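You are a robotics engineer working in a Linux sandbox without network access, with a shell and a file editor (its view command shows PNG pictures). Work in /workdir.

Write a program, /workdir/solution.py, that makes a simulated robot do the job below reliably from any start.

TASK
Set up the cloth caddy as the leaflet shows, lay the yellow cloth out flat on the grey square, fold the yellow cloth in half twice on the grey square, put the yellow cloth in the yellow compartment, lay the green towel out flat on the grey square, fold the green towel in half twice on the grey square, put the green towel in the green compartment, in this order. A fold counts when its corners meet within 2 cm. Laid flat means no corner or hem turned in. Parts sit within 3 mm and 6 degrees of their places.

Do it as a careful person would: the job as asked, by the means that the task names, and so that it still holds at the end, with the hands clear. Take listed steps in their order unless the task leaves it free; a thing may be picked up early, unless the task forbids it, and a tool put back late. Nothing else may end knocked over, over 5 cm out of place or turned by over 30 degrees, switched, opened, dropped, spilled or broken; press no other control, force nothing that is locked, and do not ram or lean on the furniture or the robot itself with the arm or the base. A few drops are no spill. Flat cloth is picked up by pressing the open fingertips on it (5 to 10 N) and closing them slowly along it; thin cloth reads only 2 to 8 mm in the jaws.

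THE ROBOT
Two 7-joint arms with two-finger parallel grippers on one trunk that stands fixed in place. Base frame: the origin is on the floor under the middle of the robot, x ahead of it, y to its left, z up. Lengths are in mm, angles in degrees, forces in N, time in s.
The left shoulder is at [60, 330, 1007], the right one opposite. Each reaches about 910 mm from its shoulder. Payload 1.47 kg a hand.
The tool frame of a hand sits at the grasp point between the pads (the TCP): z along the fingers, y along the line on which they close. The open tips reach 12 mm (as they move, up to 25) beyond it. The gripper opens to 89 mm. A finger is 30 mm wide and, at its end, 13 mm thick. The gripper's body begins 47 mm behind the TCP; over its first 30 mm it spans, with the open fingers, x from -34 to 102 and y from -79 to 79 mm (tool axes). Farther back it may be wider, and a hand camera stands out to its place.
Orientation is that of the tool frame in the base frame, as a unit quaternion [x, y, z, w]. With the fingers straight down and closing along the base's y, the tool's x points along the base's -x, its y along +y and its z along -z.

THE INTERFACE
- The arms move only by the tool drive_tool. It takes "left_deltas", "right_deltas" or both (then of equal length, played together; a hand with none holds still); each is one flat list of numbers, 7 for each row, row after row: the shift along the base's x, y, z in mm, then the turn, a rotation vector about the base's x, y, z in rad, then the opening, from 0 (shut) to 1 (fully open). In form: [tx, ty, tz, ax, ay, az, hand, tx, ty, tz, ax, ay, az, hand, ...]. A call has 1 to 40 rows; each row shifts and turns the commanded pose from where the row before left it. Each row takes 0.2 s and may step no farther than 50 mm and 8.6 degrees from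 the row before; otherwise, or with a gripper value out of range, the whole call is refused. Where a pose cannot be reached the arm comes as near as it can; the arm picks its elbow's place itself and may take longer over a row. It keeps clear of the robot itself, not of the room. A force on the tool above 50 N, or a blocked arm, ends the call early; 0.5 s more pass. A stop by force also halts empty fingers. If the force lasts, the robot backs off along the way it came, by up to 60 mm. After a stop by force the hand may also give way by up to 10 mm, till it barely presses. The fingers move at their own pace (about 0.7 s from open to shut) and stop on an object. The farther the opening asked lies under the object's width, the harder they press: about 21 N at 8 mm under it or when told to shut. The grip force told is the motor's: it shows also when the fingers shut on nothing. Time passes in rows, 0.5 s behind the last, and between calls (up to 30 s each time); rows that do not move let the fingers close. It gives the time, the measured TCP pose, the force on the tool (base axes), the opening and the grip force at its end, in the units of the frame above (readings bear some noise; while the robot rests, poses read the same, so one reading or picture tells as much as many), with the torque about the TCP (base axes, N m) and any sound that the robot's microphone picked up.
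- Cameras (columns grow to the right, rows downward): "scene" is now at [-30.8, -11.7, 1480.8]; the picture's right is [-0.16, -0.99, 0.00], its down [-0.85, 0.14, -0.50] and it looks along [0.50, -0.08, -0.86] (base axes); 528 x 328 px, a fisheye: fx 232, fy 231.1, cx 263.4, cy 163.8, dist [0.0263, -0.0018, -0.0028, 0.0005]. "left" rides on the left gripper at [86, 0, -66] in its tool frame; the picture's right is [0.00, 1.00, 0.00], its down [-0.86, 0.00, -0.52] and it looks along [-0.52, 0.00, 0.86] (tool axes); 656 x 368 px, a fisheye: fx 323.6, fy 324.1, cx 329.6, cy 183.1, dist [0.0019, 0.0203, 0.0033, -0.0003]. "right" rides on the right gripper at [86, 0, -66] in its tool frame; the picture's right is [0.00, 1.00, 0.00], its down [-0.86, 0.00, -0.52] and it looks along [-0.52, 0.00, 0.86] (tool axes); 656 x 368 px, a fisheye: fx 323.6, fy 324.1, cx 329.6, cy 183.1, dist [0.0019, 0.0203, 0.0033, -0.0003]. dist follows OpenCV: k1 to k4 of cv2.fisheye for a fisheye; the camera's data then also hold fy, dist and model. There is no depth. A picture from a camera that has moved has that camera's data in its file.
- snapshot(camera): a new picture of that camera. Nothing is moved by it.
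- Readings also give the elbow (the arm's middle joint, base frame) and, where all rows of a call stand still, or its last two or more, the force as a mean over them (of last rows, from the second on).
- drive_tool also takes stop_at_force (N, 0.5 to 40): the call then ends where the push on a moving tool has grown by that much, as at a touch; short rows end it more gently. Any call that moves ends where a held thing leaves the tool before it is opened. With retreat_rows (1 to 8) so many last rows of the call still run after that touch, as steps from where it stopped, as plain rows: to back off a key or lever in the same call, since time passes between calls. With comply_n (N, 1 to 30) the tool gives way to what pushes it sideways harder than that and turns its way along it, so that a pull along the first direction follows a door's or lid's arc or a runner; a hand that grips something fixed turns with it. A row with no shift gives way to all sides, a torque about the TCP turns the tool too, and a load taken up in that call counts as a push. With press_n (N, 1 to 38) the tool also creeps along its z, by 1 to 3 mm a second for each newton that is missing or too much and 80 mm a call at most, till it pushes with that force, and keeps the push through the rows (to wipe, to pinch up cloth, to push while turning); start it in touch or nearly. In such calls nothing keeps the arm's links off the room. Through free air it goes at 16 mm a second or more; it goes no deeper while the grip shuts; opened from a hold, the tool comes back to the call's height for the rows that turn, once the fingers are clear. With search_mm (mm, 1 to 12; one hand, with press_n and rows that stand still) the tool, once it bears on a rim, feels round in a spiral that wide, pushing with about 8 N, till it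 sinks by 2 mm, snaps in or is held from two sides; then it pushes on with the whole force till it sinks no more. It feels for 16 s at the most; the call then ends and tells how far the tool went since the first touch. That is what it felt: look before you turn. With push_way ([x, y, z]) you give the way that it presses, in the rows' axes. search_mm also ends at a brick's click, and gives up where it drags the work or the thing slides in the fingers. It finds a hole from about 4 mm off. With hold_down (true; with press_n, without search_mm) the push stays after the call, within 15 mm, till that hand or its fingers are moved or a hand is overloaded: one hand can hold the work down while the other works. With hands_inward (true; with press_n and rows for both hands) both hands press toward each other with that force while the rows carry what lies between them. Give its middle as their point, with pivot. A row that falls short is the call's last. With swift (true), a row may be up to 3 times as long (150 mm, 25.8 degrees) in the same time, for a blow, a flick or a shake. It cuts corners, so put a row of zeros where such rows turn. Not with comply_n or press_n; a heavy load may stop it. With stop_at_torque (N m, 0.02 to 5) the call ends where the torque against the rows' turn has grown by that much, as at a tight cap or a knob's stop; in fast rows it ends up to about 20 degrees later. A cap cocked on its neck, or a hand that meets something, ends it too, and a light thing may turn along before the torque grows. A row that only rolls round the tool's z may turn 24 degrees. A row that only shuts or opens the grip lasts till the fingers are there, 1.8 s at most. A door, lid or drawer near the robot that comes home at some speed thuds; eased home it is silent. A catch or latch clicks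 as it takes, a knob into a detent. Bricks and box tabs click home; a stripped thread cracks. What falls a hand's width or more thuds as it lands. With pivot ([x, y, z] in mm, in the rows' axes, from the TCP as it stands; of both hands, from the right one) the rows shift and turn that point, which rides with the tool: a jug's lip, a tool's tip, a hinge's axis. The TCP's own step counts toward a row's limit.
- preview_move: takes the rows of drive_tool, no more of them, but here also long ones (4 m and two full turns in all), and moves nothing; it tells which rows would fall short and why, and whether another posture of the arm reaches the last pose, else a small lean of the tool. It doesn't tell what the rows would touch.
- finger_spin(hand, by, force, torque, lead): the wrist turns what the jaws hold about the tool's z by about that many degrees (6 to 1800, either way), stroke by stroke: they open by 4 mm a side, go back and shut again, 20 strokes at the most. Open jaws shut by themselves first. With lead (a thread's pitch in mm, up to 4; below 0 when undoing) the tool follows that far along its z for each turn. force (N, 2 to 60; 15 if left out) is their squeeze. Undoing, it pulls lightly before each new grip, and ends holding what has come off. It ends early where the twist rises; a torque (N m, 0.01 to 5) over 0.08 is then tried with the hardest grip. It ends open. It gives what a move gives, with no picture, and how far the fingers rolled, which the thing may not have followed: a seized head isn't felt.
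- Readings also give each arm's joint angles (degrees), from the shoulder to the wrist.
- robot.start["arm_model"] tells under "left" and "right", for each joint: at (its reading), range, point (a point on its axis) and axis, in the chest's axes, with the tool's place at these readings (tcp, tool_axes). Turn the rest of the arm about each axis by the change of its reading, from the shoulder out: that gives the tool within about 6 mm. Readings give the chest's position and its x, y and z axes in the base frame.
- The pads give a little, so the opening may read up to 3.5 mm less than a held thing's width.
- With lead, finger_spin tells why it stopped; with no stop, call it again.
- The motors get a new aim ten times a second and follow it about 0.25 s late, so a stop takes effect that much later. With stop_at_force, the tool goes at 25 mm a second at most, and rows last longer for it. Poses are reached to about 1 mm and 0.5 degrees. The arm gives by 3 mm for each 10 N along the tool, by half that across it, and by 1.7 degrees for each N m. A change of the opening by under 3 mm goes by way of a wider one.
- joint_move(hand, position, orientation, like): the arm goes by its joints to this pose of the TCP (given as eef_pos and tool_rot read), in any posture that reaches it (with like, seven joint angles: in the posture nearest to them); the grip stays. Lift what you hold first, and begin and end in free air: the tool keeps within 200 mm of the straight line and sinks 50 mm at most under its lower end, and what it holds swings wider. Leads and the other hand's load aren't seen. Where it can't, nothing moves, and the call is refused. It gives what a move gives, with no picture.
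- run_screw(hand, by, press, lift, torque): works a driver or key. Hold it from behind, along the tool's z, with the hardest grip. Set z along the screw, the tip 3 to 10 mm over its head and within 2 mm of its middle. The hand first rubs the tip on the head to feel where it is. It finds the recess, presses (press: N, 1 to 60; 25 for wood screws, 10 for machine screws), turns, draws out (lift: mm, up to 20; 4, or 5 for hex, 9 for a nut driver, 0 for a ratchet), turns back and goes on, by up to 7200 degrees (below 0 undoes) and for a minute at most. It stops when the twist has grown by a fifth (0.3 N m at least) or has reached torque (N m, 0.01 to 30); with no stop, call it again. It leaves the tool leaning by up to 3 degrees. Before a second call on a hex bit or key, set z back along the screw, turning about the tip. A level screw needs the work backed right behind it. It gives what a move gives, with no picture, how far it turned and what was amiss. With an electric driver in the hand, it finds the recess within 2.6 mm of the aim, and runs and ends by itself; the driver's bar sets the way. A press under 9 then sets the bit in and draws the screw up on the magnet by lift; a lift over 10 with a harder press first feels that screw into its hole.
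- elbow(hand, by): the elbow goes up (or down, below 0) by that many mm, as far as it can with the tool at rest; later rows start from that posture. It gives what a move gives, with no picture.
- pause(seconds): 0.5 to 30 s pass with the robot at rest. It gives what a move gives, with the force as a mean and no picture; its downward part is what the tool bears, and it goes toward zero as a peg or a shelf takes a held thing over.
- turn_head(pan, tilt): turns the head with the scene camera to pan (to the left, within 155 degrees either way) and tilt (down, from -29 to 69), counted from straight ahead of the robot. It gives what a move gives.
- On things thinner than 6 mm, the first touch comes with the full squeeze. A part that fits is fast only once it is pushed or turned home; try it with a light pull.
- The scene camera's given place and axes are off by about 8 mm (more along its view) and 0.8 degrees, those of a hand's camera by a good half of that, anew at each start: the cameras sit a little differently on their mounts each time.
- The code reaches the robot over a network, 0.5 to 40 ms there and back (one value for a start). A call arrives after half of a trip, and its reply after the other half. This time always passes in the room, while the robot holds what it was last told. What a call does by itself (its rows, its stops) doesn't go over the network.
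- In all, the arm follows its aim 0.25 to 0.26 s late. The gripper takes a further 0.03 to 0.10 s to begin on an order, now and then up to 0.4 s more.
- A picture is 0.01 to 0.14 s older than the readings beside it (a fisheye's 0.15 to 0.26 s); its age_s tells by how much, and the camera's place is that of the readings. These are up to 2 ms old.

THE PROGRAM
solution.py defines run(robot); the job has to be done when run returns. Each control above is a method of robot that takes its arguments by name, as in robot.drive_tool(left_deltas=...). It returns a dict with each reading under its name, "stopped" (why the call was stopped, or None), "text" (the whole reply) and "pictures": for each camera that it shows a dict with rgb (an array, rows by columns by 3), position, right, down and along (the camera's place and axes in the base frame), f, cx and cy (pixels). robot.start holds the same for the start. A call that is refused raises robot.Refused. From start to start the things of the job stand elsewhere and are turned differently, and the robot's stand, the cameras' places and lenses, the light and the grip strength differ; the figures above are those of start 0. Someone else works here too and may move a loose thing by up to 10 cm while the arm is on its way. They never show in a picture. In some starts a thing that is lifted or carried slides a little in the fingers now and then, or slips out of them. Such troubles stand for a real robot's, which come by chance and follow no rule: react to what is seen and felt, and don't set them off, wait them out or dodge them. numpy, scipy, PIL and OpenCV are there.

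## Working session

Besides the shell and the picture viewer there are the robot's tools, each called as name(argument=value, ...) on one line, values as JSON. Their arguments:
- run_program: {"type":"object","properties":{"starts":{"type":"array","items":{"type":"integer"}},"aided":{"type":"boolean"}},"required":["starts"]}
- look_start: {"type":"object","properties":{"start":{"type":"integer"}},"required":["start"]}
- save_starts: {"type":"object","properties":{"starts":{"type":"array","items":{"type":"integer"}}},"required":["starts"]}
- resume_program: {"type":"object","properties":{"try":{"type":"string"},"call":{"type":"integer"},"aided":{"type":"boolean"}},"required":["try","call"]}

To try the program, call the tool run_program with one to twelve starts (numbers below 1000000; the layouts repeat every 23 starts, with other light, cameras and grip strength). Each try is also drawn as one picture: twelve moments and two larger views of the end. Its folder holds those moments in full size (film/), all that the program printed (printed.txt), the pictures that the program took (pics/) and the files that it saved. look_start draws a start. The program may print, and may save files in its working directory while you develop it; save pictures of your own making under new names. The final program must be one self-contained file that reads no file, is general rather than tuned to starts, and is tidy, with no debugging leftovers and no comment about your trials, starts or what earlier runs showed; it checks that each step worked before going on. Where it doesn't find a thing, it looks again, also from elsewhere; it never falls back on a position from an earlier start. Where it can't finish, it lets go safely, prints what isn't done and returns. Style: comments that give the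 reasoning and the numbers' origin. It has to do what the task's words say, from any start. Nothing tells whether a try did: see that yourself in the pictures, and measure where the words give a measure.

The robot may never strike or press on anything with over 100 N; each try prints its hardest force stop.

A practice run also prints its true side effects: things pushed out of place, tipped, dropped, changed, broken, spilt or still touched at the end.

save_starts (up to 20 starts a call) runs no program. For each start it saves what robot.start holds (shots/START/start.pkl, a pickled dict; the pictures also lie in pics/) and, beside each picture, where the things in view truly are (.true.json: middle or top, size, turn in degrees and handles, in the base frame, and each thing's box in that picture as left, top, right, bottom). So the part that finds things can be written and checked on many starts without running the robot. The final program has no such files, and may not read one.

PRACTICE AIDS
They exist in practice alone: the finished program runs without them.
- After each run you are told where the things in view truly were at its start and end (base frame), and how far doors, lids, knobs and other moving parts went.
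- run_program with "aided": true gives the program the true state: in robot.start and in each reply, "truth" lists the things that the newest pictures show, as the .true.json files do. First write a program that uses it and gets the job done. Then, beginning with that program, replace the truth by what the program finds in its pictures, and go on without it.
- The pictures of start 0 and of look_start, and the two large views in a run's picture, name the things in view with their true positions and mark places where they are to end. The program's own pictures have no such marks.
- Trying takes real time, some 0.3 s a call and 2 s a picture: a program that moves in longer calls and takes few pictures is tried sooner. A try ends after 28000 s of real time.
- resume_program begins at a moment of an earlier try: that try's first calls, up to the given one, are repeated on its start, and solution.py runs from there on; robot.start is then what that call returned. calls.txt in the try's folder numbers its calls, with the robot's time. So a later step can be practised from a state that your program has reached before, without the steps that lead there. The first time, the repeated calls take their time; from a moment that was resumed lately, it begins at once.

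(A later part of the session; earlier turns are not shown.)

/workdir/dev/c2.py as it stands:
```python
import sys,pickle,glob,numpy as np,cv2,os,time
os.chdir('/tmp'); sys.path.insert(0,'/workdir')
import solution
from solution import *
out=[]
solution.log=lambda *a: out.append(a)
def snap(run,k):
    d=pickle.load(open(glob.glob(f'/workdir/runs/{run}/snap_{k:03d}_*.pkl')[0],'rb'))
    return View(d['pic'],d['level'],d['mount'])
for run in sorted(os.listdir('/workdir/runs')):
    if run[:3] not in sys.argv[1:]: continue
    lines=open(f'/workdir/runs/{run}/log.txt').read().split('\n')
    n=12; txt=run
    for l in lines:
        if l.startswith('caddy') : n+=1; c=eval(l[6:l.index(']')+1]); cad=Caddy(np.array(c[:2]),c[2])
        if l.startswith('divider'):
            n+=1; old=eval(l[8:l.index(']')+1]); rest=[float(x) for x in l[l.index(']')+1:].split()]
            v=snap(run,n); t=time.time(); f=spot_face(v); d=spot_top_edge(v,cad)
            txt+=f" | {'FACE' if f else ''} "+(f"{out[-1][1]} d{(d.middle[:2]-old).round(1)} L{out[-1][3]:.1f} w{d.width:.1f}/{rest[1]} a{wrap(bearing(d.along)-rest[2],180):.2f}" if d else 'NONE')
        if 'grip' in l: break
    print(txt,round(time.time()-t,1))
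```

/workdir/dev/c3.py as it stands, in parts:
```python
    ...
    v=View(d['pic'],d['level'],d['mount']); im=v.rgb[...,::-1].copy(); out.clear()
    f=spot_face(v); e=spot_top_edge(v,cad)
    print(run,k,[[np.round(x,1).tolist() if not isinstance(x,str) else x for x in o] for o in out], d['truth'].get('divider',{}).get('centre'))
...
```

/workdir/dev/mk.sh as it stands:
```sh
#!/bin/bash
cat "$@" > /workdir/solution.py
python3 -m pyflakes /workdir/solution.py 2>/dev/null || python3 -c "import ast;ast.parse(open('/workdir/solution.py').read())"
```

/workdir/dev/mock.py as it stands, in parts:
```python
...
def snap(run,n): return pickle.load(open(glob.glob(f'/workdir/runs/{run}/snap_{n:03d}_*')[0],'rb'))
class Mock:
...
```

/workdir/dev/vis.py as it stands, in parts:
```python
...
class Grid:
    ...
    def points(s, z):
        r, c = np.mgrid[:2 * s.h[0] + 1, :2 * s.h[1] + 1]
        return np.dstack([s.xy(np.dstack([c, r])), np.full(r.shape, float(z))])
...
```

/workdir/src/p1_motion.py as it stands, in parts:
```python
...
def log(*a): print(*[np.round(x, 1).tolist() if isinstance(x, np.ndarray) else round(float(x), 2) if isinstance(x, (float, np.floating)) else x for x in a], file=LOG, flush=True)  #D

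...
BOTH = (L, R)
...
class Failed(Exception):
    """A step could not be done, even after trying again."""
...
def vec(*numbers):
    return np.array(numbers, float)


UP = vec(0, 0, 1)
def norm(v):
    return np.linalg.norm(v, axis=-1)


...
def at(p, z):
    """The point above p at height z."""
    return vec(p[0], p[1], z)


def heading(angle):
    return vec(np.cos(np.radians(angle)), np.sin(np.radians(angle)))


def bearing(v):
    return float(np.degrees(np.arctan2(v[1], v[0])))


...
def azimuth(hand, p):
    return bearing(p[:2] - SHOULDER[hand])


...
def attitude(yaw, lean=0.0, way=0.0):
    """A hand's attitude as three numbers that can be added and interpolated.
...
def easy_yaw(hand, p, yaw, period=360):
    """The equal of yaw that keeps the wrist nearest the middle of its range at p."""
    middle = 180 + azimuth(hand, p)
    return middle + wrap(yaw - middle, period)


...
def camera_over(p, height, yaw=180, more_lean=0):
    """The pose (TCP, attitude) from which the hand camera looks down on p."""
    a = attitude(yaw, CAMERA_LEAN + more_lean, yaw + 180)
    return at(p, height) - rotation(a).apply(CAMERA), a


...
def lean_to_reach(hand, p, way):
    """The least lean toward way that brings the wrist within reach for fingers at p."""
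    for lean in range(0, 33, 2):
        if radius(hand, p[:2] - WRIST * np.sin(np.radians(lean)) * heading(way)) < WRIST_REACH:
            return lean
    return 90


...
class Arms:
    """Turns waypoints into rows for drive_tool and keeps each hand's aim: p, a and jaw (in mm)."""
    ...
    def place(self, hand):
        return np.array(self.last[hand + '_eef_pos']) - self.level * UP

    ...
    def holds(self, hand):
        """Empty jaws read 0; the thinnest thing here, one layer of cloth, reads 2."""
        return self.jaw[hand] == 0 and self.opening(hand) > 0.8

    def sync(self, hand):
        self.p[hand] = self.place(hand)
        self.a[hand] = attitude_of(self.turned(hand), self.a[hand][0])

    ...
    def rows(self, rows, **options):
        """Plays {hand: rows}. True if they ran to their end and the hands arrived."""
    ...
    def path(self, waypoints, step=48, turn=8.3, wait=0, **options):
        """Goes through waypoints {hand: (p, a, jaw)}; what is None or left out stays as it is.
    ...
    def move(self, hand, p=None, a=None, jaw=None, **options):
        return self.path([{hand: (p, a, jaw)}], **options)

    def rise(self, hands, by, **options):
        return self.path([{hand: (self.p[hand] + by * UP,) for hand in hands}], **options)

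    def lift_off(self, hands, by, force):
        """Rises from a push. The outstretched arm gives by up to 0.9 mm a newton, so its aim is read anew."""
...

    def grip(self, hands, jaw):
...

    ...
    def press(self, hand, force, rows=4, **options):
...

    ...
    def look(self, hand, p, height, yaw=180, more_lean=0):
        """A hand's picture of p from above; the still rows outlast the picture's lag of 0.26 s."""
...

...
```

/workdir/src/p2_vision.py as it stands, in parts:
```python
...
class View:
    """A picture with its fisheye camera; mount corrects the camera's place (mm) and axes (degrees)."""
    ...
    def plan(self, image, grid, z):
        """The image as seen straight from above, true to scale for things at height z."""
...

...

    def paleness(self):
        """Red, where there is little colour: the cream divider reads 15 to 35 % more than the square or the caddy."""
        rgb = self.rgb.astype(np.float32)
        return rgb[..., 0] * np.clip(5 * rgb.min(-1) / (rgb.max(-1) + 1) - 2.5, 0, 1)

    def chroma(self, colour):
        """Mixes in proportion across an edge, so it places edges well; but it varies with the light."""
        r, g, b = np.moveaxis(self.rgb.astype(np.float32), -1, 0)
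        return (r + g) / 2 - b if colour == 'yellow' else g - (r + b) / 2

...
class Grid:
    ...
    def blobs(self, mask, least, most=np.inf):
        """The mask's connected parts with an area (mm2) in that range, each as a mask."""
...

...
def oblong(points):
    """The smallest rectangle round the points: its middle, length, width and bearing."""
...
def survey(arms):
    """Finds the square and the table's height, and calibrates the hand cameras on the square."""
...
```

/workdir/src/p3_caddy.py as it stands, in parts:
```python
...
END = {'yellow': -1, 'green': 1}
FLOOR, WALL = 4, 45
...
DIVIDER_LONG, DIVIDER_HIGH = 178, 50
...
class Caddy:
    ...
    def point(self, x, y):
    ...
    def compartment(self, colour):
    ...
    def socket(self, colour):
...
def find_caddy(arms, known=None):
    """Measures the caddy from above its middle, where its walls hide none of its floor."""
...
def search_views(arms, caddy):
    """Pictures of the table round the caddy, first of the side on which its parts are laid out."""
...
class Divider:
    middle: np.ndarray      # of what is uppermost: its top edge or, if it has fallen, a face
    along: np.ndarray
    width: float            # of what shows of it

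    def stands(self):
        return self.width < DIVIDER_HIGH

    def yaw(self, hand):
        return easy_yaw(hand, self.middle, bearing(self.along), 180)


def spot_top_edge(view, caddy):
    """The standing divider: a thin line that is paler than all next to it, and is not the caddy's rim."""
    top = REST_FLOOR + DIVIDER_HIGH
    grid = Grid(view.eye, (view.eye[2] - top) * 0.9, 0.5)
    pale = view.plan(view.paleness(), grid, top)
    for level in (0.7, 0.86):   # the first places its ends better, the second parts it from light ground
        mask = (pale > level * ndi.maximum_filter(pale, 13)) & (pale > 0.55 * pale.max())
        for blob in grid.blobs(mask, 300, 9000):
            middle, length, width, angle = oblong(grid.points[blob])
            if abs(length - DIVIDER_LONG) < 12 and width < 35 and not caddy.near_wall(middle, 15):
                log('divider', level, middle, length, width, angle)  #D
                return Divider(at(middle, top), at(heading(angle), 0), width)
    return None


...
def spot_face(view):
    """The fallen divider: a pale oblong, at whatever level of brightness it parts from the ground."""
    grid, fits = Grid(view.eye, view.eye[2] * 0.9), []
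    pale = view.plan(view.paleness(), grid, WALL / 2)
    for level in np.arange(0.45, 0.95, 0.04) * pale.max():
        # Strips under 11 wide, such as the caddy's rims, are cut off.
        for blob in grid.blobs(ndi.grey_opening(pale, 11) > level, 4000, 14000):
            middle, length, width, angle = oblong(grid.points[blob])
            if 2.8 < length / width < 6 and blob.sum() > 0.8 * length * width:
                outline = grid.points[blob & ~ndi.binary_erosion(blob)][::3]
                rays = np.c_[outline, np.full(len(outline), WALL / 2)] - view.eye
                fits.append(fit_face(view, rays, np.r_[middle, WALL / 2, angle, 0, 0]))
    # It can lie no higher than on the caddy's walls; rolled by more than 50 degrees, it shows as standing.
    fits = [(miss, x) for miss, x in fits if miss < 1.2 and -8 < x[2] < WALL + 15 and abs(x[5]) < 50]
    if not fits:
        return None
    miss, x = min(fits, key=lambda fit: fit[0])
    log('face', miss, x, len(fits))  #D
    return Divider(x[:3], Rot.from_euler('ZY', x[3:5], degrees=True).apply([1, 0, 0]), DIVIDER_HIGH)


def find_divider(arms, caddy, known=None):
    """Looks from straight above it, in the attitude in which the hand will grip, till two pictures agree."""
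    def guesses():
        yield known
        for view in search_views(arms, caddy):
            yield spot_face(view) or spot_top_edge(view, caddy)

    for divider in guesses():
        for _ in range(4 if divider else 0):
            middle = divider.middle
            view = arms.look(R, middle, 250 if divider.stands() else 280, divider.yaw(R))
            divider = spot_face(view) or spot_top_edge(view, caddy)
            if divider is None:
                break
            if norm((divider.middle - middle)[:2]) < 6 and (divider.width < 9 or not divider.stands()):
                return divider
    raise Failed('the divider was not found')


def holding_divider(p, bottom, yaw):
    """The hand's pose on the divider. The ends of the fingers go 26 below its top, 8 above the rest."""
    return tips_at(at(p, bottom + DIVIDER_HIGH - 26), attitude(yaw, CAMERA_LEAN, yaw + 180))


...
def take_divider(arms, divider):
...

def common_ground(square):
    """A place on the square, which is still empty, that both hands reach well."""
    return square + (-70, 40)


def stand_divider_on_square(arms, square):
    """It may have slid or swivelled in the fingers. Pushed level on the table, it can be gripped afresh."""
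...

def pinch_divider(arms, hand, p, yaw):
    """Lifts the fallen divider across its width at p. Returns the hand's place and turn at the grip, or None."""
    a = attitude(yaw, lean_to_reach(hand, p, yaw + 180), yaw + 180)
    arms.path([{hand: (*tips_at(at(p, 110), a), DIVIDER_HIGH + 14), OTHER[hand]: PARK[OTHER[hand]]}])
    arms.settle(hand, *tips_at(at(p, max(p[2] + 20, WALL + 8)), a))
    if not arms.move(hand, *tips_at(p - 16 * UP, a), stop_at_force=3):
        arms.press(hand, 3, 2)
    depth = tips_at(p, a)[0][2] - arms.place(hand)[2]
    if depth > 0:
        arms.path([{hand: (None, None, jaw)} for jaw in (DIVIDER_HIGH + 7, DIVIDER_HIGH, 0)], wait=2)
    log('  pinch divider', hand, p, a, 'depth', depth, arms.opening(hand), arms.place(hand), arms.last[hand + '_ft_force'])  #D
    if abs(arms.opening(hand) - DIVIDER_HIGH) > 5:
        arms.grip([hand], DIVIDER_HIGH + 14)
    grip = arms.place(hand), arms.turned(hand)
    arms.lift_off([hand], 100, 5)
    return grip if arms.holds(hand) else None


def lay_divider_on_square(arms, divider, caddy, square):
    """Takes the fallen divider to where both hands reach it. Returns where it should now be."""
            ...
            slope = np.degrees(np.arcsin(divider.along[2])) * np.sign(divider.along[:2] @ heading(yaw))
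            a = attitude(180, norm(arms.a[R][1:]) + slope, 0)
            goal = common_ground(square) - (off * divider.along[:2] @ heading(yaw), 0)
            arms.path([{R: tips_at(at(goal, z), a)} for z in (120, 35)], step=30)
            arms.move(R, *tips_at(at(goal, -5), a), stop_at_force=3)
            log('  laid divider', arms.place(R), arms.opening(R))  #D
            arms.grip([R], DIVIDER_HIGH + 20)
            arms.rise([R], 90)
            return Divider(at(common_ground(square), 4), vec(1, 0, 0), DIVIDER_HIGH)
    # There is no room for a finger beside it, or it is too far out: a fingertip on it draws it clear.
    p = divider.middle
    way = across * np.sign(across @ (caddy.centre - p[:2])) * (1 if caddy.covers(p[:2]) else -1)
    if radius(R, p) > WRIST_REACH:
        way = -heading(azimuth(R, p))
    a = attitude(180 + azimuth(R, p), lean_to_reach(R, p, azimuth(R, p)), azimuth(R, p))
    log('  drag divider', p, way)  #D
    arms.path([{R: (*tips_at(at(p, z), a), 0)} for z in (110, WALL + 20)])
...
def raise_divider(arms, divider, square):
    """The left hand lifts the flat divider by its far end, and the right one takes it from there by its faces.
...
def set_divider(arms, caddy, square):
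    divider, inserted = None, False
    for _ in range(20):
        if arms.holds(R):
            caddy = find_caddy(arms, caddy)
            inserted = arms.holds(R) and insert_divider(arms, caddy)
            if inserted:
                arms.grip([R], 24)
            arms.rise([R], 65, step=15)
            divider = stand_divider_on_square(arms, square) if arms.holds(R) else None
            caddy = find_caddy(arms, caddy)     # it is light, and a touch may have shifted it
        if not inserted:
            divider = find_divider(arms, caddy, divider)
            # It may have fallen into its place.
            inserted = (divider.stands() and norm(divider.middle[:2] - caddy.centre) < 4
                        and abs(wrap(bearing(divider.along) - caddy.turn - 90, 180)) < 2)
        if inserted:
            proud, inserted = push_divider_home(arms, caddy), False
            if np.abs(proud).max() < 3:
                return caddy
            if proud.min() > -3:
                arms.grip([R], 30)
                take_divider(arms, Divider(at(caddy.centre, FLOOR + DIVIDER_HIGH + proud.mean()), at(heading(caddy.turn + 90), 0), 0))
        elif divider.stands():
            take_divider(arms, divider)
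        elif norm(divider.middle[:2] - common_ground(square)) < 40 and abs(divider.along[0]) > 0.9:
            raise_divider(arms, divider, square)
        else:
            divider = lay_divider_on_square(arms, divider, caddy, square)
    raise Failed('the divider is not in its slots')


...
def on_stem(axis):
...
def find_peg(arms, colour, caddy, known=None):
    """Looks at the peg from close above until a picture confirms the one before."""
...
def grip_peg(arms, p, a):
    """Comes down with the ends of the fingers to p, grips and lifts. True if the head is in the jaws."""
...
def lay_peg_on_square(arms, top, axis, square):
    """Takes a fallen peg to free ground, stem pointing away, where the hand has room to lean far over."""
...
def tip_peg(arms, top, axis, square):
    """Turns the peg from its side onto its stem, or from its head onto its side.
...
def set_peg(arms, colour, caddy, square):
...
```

```bash
cd /workdir; python3 - <<'EOF'
p='src/p2_vision.py'; s=open(p).read()
a=s.index('    def paleness'); b=s.index('    def chroma')
s=s[:a]+'''    def paleness(self):
        """Warm brightness where there is little colour: 12 to 35 % more on the cream divider than on the square or the caddy."""
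        rgb = self.rgb.astype(np.float32)
        return (2 * rgb[..., 0] - rgb[..., 2]) * np.clip(5 * rgb.min(-1) / (rgb.max(-1) + 1) - 2.5, 0, 1)

'''+s[b:]
open(p,'w').write(s)
p='src/p3_caddy.py'; s=open(p).read()
s=s.replace('''    width: float            # of what shows of it

    def stands(self):
        return self.width < DIVIDER_HIGH
''','''    fallen: bool = False
''')
s=s.replace('''    """The standing divider: a thin line that is paler than all next to it, and is not the caddy's rim."""''',
'''    """The standing divider, a thin line paler than all next to it, and the width of what shows of it."""''')
s=s.replace('''                return Divider(at(middle, top), at(heading(angle), 0), width)
    return None
''','''                return Divider(at(middle, top), at(heading(angle), 0)), width
    return None, np.inf
''')
s=s.replace('''    pale = view.plan(view.paleness(), grid, WALL / 2)
    for level in np.arange(0.45, 0.95, 0.04) * pale.max():
        # Strips under 11 wide, such as the caddy's rims, are cut off.
        for blob in grid.blobs(ndi.grey_opening(pale, 11) > level, 4000, 14000):
            middle, length, width, angle = oblong(grid.points[blob])
            if 2.8 < length / width < 6 and blob.sum() > 0.8 * length * width:
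''','''    seen = ndi.binary_erosion(view.plan(np.ones(view.rgb.shape[:2], np.float32), grid, WALL / 2) > 0.99, iterations=2)
    # Strips under 11 wide, such as the caddy's rims, are cut off.
    pale = ndi.grey_opening(cv2.blur(view.plan(view.paleness(), grid, WALL / 2), (3, 3)), 11)
    for level in np.r_[0.5, 0.6, 0.65, 0.7:0.97:0.025] * pale.max():
        for blob in grid.blobs(pale > level, 2500, 14000):
            middle, length, width, angle = oblong(grid.points[blob])
            if seen[blob].all() and 2.8 < length / width < 12 and blob.sum() > 0.8 * length * width:
''')
s=s.replace('''    # It can lie no higher than on the caddy's walls; rolled by more than 50 degrees, it shows as standing.
    fits = [(miss, x) for miss, x in fits if miss < 1.2 and -8 < x[2] < WALL + 15 and abs(x[5]) < 50]''',
'''    # It can lie no higher than on the caddy's walls.
    fits = [(miss, x) for miss, x in fits if miss < 1 and -8 < x[2] < WALL + 15]''')
s=s.replace('''apply([1, 0, 0]), DIVIDER_HIGH)''','''apply([1, 0, 0]), fallen=True)''')
a=s.index('def find_divider'); b=s.index('def holding_divider')
s=s[:a]+'''def find_divider(arms, caddy, known=None):
    """Looks from straight above it, in the attitude in which the hand will grip, till two pictures agree."""
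    def guesses():
        yield known
        for view in search_views(arms, caddy):
            yield spot_top_edge(view, caddy)[0] or spot_face(view)

    for divider in guesses():
        for _ in range(4 if divider else 0):
            before, view = divider.middle, arms.look(R, divider.middle, 250, divider.yaw(R))
            divider, width = spot_top_edge(view, caddy)
            if width > 7:
                divider = spot_face(view) or divider
            if divider is None:
                break
            if norm((divider.middle - before)[:2]) < 6 and (width <= 7 or divider.fallen):
                return divider
    raise Failed('the divider was not found')


'''+s[b:]
a=s.index('def common_ground'); b=s.index('def pinch_divider')
s=s[:a]+'''def stand_divider_in_caddy(arms, caddy):
    """It may have slid or swivelled in the fingers. Pushed level on the coloured floors, it can be seen and gripped afresh."""
    yaw = easy_yaw(R, caddy.centre, caddy.turn + 180)
    arms.path([{R: holding_divider(caddy.centre, bottom, yaw)} for bottom in (110, 45)])
    arms.move(R, arms.p[R] - 48 * UP, stop_at_force=3)
    arms.press(R, 12, 10)
    log('  levelled', arms.place(R) - holding_divider(caddy.centre, FLOOR, yaw)[0], arms.last['right_ft_force'], arms.last['right_wrist_torque'])  #D
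    arms.grip([R], 30)
    arms.lift_off([R], 70, 12)
    return Divider(at(caddy.centre, FLOOR + DIVIDER_HIGH), at(heading(caddy.turn), 0))


def common_ground(square):
    """A place on the square, which is still empty, that both hands reach well."""
    return square + (-70, 40)


'''+s[b:]
s=s.replace("vec(1, 0, 0), DIVIDER_HIGH)","vec(1, 0, 0), fallen=True)")
s=s.replace("at(heading(caddy.turn + 90), 0), 0))","at(heading(caddy.turn + 90), 0)))")
s=s.replace("inserted = (divider.stands() and","inserted = (not divider.fallen and")
s=s.replace("elif divider.stands():","elif not divider.fallen:")
s=s.replace('''            divider = stand_divider_on_square(arms, square) if arms.holds(R) else None
            caddy = find_caddy(arms, caddy)     # it is light, and a touch may have shifted it
''','''            divider = stand_divider_in_caddy(arms, caddy) if arms.holds(R) else None
            caddy = find_caddy(arms, caddy)     # it is light, and a touch may have shifted it
''')
open(p,'w').write(s)
EOF
cat > src/m_drop.py <<'EOF'


def run(robot):
    arms = Arms(robot)
    rng = np.random.default_rng(int(abs(robot.start['pictures']['scene']['rgb'].astype(int).sum())))
    def truth(tag, caddy):
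        log('TRUTH', tag, arms.last['time'], [(n, t.get('centre'), t.get('tilt'), t.get('yaw')) for n, t in arms.truth.items() if 'peg' in n or n in ('divider', 'cloth caddy')])
    try:
        square = survey(arms)
        caddy = find_caddy(arms)
        divider = find_divider(arms, caddy); home = divider
        for trial in range(2):
            take_divider(arms, divider)
            kind = rng.choice(['rest', 'mid', 'look', 'look', 'dip', 'square'] if trial == 0 else ['look', 'dip', 'in', 'square', 'mid'])
            yaw = easy_yaw(R, caddy.centre, caddy.turn + 270)
            if kind == 'rest': arms.move(R, *holding_divider(home.middle + rng.uniform(-20, 20, 3), 90, home.yaw(R) + rng.uniform(-10, 10)), wait=2)
            if kind == 'mid': arms.move(R, *holding_divider((home.middle[:2] + caddy.centre) / 2 + rng.uniform(-20, 20, 2), 150, (home.yaw(R) + yaw) / 2), wait=2)
            if kind == 'look': arms.move(R, *camera_over(caddy.centre + rng.uniform(-8, 8, 2), 300, yaw), wait=2)
            if kind == 'dip': arms.move(R, *holding_divider(caddy.point(rng.uniform(-14, 14), rng.uniform(-4, 4)), 60, yaw + rng.uniform(-3, 3)), wait=2)
            if kind == 'in': arms.move(R, *holding_divider(caddy.point(rng.uniform(-60, 60), rng.uniform(-50, 50)), 110, 180 + rng.uniform(-30, 30)), wait=2)
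            if kind == 'square': arms.move(R, *holding_divider(square + rng.uniform(-70, 40, 2), 120, rng.uniform(160, 260)), wait=2)
            arms.path([{R: (None, None, 30)}], wait=3); arms.rise([R], 60)
            log('DROPPED', kind, arms.last['time'])
            caddy = set_divider(arms, find_caddy(arms, caddy), square); log('DIVIDER done', arms.last['time'])
            caddy = find_caddy(arms, caddy); truth('div', caddy)
            if arms.last['time'] > 240: break
            divider = Divider(at(caddy.centre, 54), at(heading(caddy.turn + 90), 0))
            arms.grip([R], 30)
    except Failed as e:
        log('FAILED', e); print('FAILED', e)
    log('END', arms.last['time'])
EOF
cd src; ../dev/mk.sh p1_motion.py p2_vision.py p3_caddy.py m_drop.py; cd ..; python3 dev/c2.py 033 031 | awk '{print}' | grep -E "FACE|NONE" ; python3 dev/c3.py 033_start143:17,18,22,23 033_start139:27 033_start144:17,22 028_start17:18,19,20,21,22 2>&1 | tail -14; sed -n '/^def pinch_divider/,/^def peg_outlines/p' src/p3_caddy.py
```

```text
033_start143 17 [] None
Traceback (most recent call last):
  File "/workdir/dev/c3.py", line 21, in <module>
    if e: cv2.polylines(im,[v.project(np.array([e.middle+s*89*e.along for s in np.linspace(-1,1,9)])).round().astype(np.int32)],False,(255,0,0))
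                                                ^^^^^^^^
AttributeError: 'tuple' object has no attribute 'middle'
def pinch_divider(arms, hand, p, yaw):
    """Lifts the fallen divider across its width at p. Returns the hand's place and turn at the grip, or None."""
    a = attitude(yaw, lean_to_reach(hand, p, yaw + 180), yaw + 180)
    arms.path([{hand: (*tips_at(at(p, 110), a), DIVIDER_HIGH + 14), OTHER[hand]: PARK[OTHER[hand]]}])
    arms.settle(hand, *tips_at(at(p, max(p[2] + 20, WALL + 8)), a))
    if not arms.move(hand, *tips_at(p - 16 * UP, a), stop_at_force=3):
        arms.press(hand, 3, 2)
    depth = tips_at(p, a)[0][2] - arms.place(hand)[2]
    if depth > 0:
        arms.path([{hand: (None, None, jaw)} for jaw in (DIVIDER_HIGH + 7, DIVIDER_HIGH, 0)], wait=2)
    log('  pinch divider', hand, p, a, 'depth', depth, arms.opening(hand), arms.place(hand), arms.last[hand + '_ft_force'])  #D
    if abs(arms.opening(hand) - DIVIDER_HIGH) > 5:
        arms.grip([hand], DIVIDER_HIGH + 14)
    grip = arms.place(hand), arms.turned(hand)
    arms.lift_off([hand], 100, 5)
    return grip if arms.holds(hand) else None


def lay_divider_on_square(arms, divider, caddy, square):
    """Takes the fallen divider to where both hands reach it. Returns where it should now be."""
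    yaw, across = divider.yaw(R), heading(divider.yaw(R) + 90)
    for off in (0, 35, -35, 60, -60):
        p = divider.middle + off * divider.along
        fingers = np.array([p[:2] + 38 * side * across + 12 * end * heading(yaw) for side in (-1, 1) for end in (-1, 1)])
        if caddy.near_wall(fingers, 7).any() or lean_to_reach(R, p, yaw + 180) > 20:
            continue
        if pinch_divider(arms, R, p, yaw):
            # Turned to lie along x, and level again if it lay on a slope.
            slope = np.degrees(np.arcsin(divider.along[2])) * np.sign(divider.along[:2] @ heading(yaw))
            a = attitude(180, norm(arms.a[R][1:]) + slope, 0)
            goal = common_ground(square) - (off * divider.along[:2] @ heading(yaw), 0)
            arms.path([{R: tips_at(at(goal, z), a)} for z in (120, 35)], step=30)
            arms.move(R, *tips_at(at(goal, -5), a), stop_at_force=3)
            log('  laid divider', arms.place(R), arms.opening(R))  #D
            arms.grip([R], DIVIDER_HIGH + 20)
            arms.rise([R], 90)
            return Divider(at(common_ground(square), 4), vec(1, 0, 0), fallen=True)
    # There is no room for a finger beside it, or it is too far out: a fingertip on it draws it clear.
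    p = divider.middle
    way = across * np.sign(across @ (caddy.centre - p[:2])) * (1 if caddy.covers(p[:2]) else -1)
    if radius(R, p) > WRIST_REACH:
        way = -heading(azimuth(R, p))
    a = attitude(180 + azimuth(R, p), lean_to_reach(R, p, azimuth(R, p)), azimuth(R, p))
    log('  drag divider', p, way)  #D
    arms.path([{R: (*tips_at(at(p, z), a), 0)} for z in (110, WALL + 20)])
    arms.move(R, *tips_at(p - 10 * UP, a), stop_at_force=3)
    arms.move(R, arms.p[R] + 30 * at(way, 0), step=5, press_n=4, push_way=[0, 0, -1])
    arms.lift_off([R], 100, 4)
    return divider


def raise_divider(arms, divider, square):
    """The left hand lifts the flat divider by its far end, and the right one takes it from there by its faces.

    Each hand leans 45 degrees outward; the right one's body, leaning back, keeps clear of the far end.
    """
    middle, yaw, x_axis = at(divider.middle, 2), divider.yaw(L), vec(1, 0, 0)
    grip = pinch_divider(arms, L, at(middle[:2] - 65 * heading(yaw), 4), yaw)
    if grip is None:
        return
    # Where the divider's middle is in the hand; the grip has centred it across its width.
    offset = grip[1].inv().apply(middle - grip[0]) * (1, 0, 1)
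    meeting, a = at(common_ground(square), 110), attitude(180, 45, -90)

    def right(above):
        return swung(holding_divider(meeting, meeting[2] - DIVIDER_HIGH / 2 + above, 180), meeting, x_axis, 45)

    arms.settle(L, meeting - rotation(a).apply(offset), a)
    arms.path([{R: (*right(130), 30)}])
    if arms.holds(L) and arms.settle(R, *right(45)) and arms.move(R, *right(0), stop_at_force=5):
        arms.grip([R], 0)
    log('  handover', offset, arms.opening(L), arms.opening(R), arms.last['left_ft_force'], arms.last['right_ft_force'], arms.place(R) - right(0)[0])  #D
    cv2.imwrite(f'peek{arms.shots:03d}hand.png', arms.view('scene').rgb[..., ::-1])  #D
    if not arms.holds(R):
        # It goes back on the table for another try.
        arms.path([{R: right(130)}, {R: PARK[R]}])
        arms.path([{L: tips_at(at(meeting + 65 * x_axis, z), attitude(180))} for z in (110, 20)])
        arms.move(L, arms.p[L] - 25 * UP, stop_at_force=3)
    arms.grip([L], DIVIDER_HIGH + 20)
    arms.path([{L: (arms.p[L] - 80 * rotation(arms.a[L]).apply(UP),)}, {L: PARK[L]}])


def push_divider_home(arms, caddy):
    """A push near each end sends it home and tells by how much its top is still too high there."""
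    top = FLOOR + DIVIDER_HIGH
    return vec(*(arms.feel(R, at(caddy.point(0, y), top), attitude(180 + caddy.turn), 10) for y in (50, -50))) - top


def set_divider(arms, caddy, square):
    divider, inserted = None, False
    for _ in range(20):
        if arms.holds(R):
            caddy = find_caddy(arms, caddy)
            inserted = arms.holds(R) and insert_divider(arms, caddy)
            if inserted:
                arms.grip([R], 24)
            arms.rise([R], 65, step=15)
            divider = stand_divider_in_caddy(arms, caddy) if arms.holds(R) else None
            caddy = find_caddy(arms, caddy)     # it is light, and a touch may have shifted it
        if not inserted:
            divider = find_divider(arms, caddy, divider)
            # It may have fallen into its place.
            inserted = (not divider.fallen and norm(divider.middle[:2] - caddy.centre) < 4
                        and abs(wrap(bearing(divider.along) - caddy.turn - 90, 180)) < 2)
        if inserted:
            proud, inserted = push_divider_home(arms, caddy), False
            if np.abs(proud).max() < 3:
                return caddy
            if proud.min() > -3:
                arms.grip([R], 30)
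                take_divider(arms, Divider(at(caddy.centre, FLOOR + DIVIDER_HIGH + proud.mean()), at(heading(caddy.turn + 90), 0)))
        elif not divider.fallen:
            take_divider(arms, divider)
        elif norm(divider.middle[:2] - common_ground(square)) < 40 and abs(divider.along[0]) > 0.9:
            raise_divider(arms, divider, square)
        else:
            divider = lay_divider_on_square(arms, divider, caddy, square)
    raise Failed('the divider is not in its slots')


def peg_outlines(view, colour):Traceback (most recent call last):
  File "/workdir/dev/c2.py", line 19, in <module>
    txt+=f" | {'FACE' if f else ''} "+(f"{out[-1][1]} d{(d.middle[:2]-old).round(1)} L{out[-1][3]:.1f} w{d.width:.1f}/{rest[1]} a{wrap(bearing(d.along)-rest[2],180):.2f}" if d else 'NONE')
                                                         ^^^^^^^^
AttributeError: 'tuple' object has no attribute 'middle'
```

```bash
cd /workdir; sed -i 's/d=spot_top_edge(v,cad)/d,w=spot_top_edge(v,cad)/; s/d\.width/w/' dev/c2.py; sed -i 's/e=spot_top_edge(v,cad)/e,w=spot_top_edge(v,cad)/' dev/c3.py; python3 dev/c2.py 033 031 | cut -c1-150 | awk 'NR%4==0 || /FACE|NONE/' ; python3 dev/c3.py 033_start143:17,18,22,23 033_start139:27 033_start144:17,22  2>&1 | tail -14; ls runs/028_start17 | tr '\n' ' '
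```

```text
031_start115 |  0.7 d[0.1 0.1] L181.4 w6.4/6.93 a0.02 |  0.7 d[0.2 0.1] L176.8 w4.1/4.47 a0.02 0.3
031_start119 |  0.7 d[0.2 0.9] L177.5 w7.5/8.22 a-0.71 |  0.7 d[-0.2 -0. ] L176.5 w4.1/4.32 a0.08 0.3
031_start123 |  0.7 d[0.3 0.4] L177.0 w11.3/13.15 a-0.01 |  0.7 d[-0.   0.1] L176.7 w4.4/5.01 a0.01 0.4
033_start139 |  0.7 d[-0.  0.] L177.5 w8.0/8.06 a-0.17 |  0.7 d[-0.2 -0. ] L177.0 w4.0/4.59 a0.04 0.3
033_start143 |  0.7 d[-0.3  0.3] L184.4 w11.8/12.61 a-0.01 |  0.7 d[0.3 0. ] L176.8 w4.3/4.78 a0.07 |  0.7 d[0.2 0. ] L176.3 w4.1/4.46 a-0.01 0.3
033_start147 |  0.7 d[0.1 0.2] L176.3 w5.3/6.33 a-0.02 |  0.7 d[-0.  0.] L176.0 w4.2/4.56 a0.05 0.3
033_start143 17 [] None
033_start143 18 [['face', 0.3, [640.8, -306.6, 34.3, 96.6, 17.5, 10.1], 7]] None
033_start143 22 [['face', 0.3, [639.9, -304.9, 34.2, 96.5, 18.8, 11.0], 12]] None
033_start143 23 [] None
033_start139 27 [] None
033_start144 17 [['divider', 0.9, [619.3, -400.4], 176.0, 2.5, 90.0]] None
033_start144 22 [['divider', 0.9, [619.0, -400.4], 176.0, 2.5, 90.0]] None
calls.txt film film.png log.txt pics printed.txt snap_001_scene.pkl snap_002_left.pkl snap_003_right.pkl snap_004_right.pkl snap_005_right.pkl snap_006_right.pkl snap_007_right.pkl snap_008_left.pkl snap_009_left.pkl snap_010_left.pkl snap_011_left.pkl snap_012_scene.pkl snap_013_right.pkl snap_014_right.pkl snap_015_right.pkl snap_016_right.pkl snap_017_right.pkl snap_018_right.pkl snap_019_right.pkl snap_020_right.pkl snap_021_right.pkl snap_022_right.pkl snap_023_right.pkl snap_024_right.pkl snap_025_right.pkl snap_026_right.pkl snap_027_scene.pkl solution.py 
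```

```bash
cd /workdir; python3 - <<'EOF'
p='src/m_drop.py'; s=open(p).read()
s=s.replace("for trial in range(2):","for trial in range(1):")
s=s.replace("['rest', 'mid', 'look', 'look', 'dip', 'square'] if trial == 0","['rest', 'mid', 'look', 'look', 'dip', 'square', 'in'] if trial == 0")
s=s.replace('''    except Failed as e:''','''        if arms.last['time'] < 250:
            colour = str(rng.choice(list(END)))
            top, axis = find_peg(arms, colour, caddy)
            lean = lean_to_reach(R, top, azimuth(R, top))
            grip_peg(arms, at(top + 13 * axis, 21 if on_stem(axis) else 4), attitude(180 + azimuth(R, top) if on_stem(axis) else easy_yaw(R, top, bearing(axis), 180), lean, azimuth(R, top)))
            kind = rng.choice(['own', 'own', 'other', 'head', 'socket'])
            p = {'own': caddy.compartment(colour), 'other': caddy.compartment('green' if colour == 'yellow' else 'yellow'), 'head': square - (90, 120), 'socket': caddy.socket(colour)}[kind]
            arms.move(R, at(p + rng.uniform(-30, 30, 2) * (0.3 if kind == 'socket' else 1), 140), attitude(180, rng.uniform(0, 20), 0), wait=2)
            arms.path([{R: (None, None, 40)}], wait=6); arms.rise([R], 60)
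            log('DROPPED peg', colour, kind, arms.last['time'])
            caddy = set_peg(arms, colour, find_caddy(arms, caddy), square); log('PEG done', arms.last['time'])
    except Failed as e:''')
s=s.replace("    arms = Arms(robot)\n","    arms = Arms(robot)\n    rows = arms.rows\n    def capped(*a, **k):\n        if arms.last['time'] > 370: raise Failed('capped')\n        return rows(*a, **k)\n    arms.rows = capped\n")
open(p,'w').write(s)
EOF
cd src; ../dev/mk.sh p1_motion.py p2_vision.py p3_caddy.py m_drop.py; cd ..; cat > dev/t30.py <<'EOF'
import sys; sys.path.insert(0,'/workdir/dev')
from mock import *
sn=snap('033_start143',18); arms=Arms(Mock(sn,True)); arms.level=sn['level']; arms.mount={h:sn['mount'] for h in (L,R,'scene')}
for h in BOTH: arms.sync(h)
cad=Caddy(vec(619.5,-251),0); sq=vec(604,44)
d=spot_face(View(sn['pic'],sn['level'],sn['mount']))
op=arms.opening
arms.opening=lambda h: 49 if arms.jaw[h]==0 else op(h)
d=lay_divider_on_square(arms,d,cad,sq); print(d)
raise_divider(arms,d,sq); print('stand')
stand_divider_in_caddy(arms,cad)
arms.opening=lambda h: 21 if arms.jaw[h]==0 else op(h)
print('peg'); print(lay_peg_on_square(arms,vec(510,-100,0),UP,sq)); print(tip_peg(arms,vec(600,40,0),UP,sq))
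arms.opening=op
print('drag'); lay_divider_on_square(arms,Divider(vec(620,-190,8),vec(1,0,0),True),cad,sq)
EOF
python3 dev/t30.py | cut -c1-170
```

```text
left 22 [430. 400. 260.] tips [430. 400. 236.] [190.  -0.   0.] 89 {} wrist 377
right 22 [ 641. -307.  134.] tips [ 641. -307.  110.] [97.  0. -0.] 64 {} wrist 581
right 4 [ 641. -307.   79.] tips [ 641. -307.   54.] [97.  0. -0.] 64 {} wrist 581
right 1 [ 641. -307.   43.] tips [ 641. -307.   18.] [97.  0. -0.] 64 {'stop_at_force': 3} wrist 581
right 5 [ 641. -307.   43.] tips [ 641. -307.   18.] [97.  0. -0.] 0 {} wrist 581
right 4 [ 641. -307.  147.] tips [ 641. -307.  123.] [97.  0. -0.] 0 {} wrist 581
right 17 [541.  84.  58.] tips [534.  84.  35.] [180. -18.   0.] 0 {} wrist 703
right 1 [541.  84.  24.] tips [534.  84.   1.] [180. -18.   0.] 0 {'stop_at_force': 3} wrist 703
right 1 [541.  84.  24.] tips [534.  84.   1.] [180. -18.   0.] 70 {} wrist 703
right 2 [541.  84. 114.] tips [534.  84.  91.] [180. -18.   0.] 70 {} wrist 703
Divider(middle=array([534.,  84.,   4.]), along=array([1., 0., 0.]), fallen=True)
left 11 [599.  84. 134.] tips [599.  84. 110.] [180.   0.   0.] 64 {} wrist 592
right 11 [ 430. -400.  266.] tips [ 430. -400.  241.] [170.   0.   0.] 70 {} wrist 377
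left 4 [599.  84.  77.] tips [599.  84.  53.] [180.   0.   0.] 64 {} wrist 592
left 2 [599.  84.  24.] tips [599.  84.  -0.] [180.   0.   0.] 64 {'stop_at_force': 3} wrist 592
left 5 [599.  84.  24.] tips [599.  84.  -0.] [180.   0.   0.] 0 {} wrist 592
left 4 [599.  84. 129.] tips [599.  84. 104.] [180.   0.   0.] 0 {} wrist 592
left 8 [599. 100. 126.] tips [599.  82. 108.] [180.   0. -45.] 0 {} wrist 540
right 9 [522. -22. 222.] tips [534.  -7. 207.] [168.  32.  41.] 30 {} wrist 346
right 4 [522.  38. 162.] tips [534.  53. 147.] [168.  32.  41.] 30 {} wrist 373
right 2 [522.  38. 156.] tips [534.  53. 141.] [168.  32.  41.] 30 {} wrist 373
right 1 [522.  70. 124.] tips [534.  85. 109.] [168.  32.  41.] 30 {'stop_at_force': 5} wrist 390
right 1 [522.  70. 124.] tips [534.  85. 109.] [168.  32.  41.] 0 {} wrist 390
left 1 [599. 100. 126.] tips [599.  82. 108.] [180.   0. -45.] 70 {} wrist 540
left 9 [430. 400. 260.] tips [430. 400. 236.] [190.  -0.   0.] 70 {} wrist 377
stand
right 9 [ 608. -251.   90.] tips [ 619. -251.   69.] [180.  29.   0.] 0 {} wrist 415
right 1 [ 608. -251.   42.] tips [ 619. -251.   21.] [180.  29.   0.] 0 {'stop_at_force': 3} wrist 415
right 10 [ 608. -251.   42.] tips [ 619. -251.   21.] [180.  29.   0.] 0 {'press_n': 12, 'push_way': [0, 0, -1]} wrist 415
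right 1 [ 608. -251.   42.] tips [ 619. -251.   21.] [180.  29.   0.] 30 {} wrist 415
right 3 [ 608. -251.  123.] tips [ 619. -251.  102.] [180.  29.   0.] 30 {} wrist 415
peg
right 4 [ 510. -100.  114.] tips [ 510. -100.   90.] [180.   0.   0.] 38 {} wrist 505
right 4 [ 510. -100.   58.] tips [ 510. -100.   34.] [180.   0.   0.] 38 {} wrist 505
right 1 [ 510. -100.   26.] tips [ 510. -100.    2.] [180.   0.   0.] 38 {'stop_at_force': 4} wrist 505
right 1 [ 510. -100.   26.] tips [ 510. -100.    2.] [180.   0.   0.] 0 {} wrist 505
right 4 [ 510. -100.  111.] tips [ 510. -100.   87.] [180.   0.   0.] 0 {} wrist 505
right 5 [604.  44.  96.] tips [604.  44.  72.] [215.   0.   0.] 0 {} wrist 660
right 4 [604.  44.  38.] tips [604.  44.  14.] [215.   0.   0.] 0 {} wrist 660
right 14 [604.  44.  24.] tips [604.  44.   0.] [215.   0.   0.] 0 {'stop_at_force': 2.5} wrist 660
right 1 [604.  44.  24.] tips [604.  44.   0.] [215.   0.   0.] 40 {} wrist 660
right 3 [604.  44.  94.] tips [604.  44.  70.] [215.   0.   0.] 40 {} wrist 660
(array([589.99128729,  34.36901001,  11.        ]), array([0.82404192, 0.56652882, 0.        ]))
right 7 [583.  28. 103.] tips [600.  40.  90.] [214.  48.  33.] 38 {} wrist 388
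right 3 [583.  28.  60.] tips [600.  40.  47.] [214.  48.  33.] 38 {} wrist 388
right 1 [583.  28.  28.] tips [600.  40.  15.] [214.  48.  33.] 38 {'stop_at_force': 4} wrist 388
right 1 [583.  28.  28.] tips [600.  40.  15.] [214.  48.  33.] 0 {} wrist 388
right 4 [583.  28. 113.] tips [600.  40. 100.] [214.  48.  33.] 0 {} wrist 388
right 11 [508. -47. 102.] tips [497. -54.  81.] [212. -27. -17.] 0 {} wrist 684
right 4 [508. -47.  44.] tips [497. -54.  23.] [212. -27. -17.] 0 {} wrist 684
right 14 [508. -47.  30.] tips [497. -54.   9.] [212. -27. -17.] 0 {'stop_at_force': 2.5} wrist 684
right 1 [508. -47.  30.] tips [497. -54.   9.] [212. -27. -17.] 40 {} wrist 684
right 3 [508. -47. 100.] tips [497. -54.  79.] [212. -27. -17.] 40 {} wrist 684
(array([494., -56.,  42.]), array([-0., -0., -1.]))
drag
right 6 [ 620. -190.   89.] tips [ 620. -190.   65.] [194.   0.   0.] 0 {} wrist 577
right 2 [ 620. -190.   24.] tips [ 620. -190.   -0.] [194.   0.   0.] 0 {'stop_at_force': 3} wrist 577
right 6 [ 620. -220.   24.] tips [ 620. -220.   -0.] [194.   0.   0.] 0 {'press_n': 4, 'push_way': [0, 0, -1]} wrist 571
right 4 [ 620. -220.  128.] tips [ 620. -220.  103.] [194.   0.   0.] 0 {} wrist 571
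```

```bash
cd /workdir; sed -i 's/a = attitude(180, norm(arms.a\[R\]\[1:\]) + slope, 0)/a = attitude(180, max(norm(arms.a[R][1:]) + slope, -12), 0)/' src/p3_caddy.py; cd src; ../dev/mk.sh p1_motion.py p2_vision.py p3_caddy.py m_drop.py
```

```text
(no output)
```

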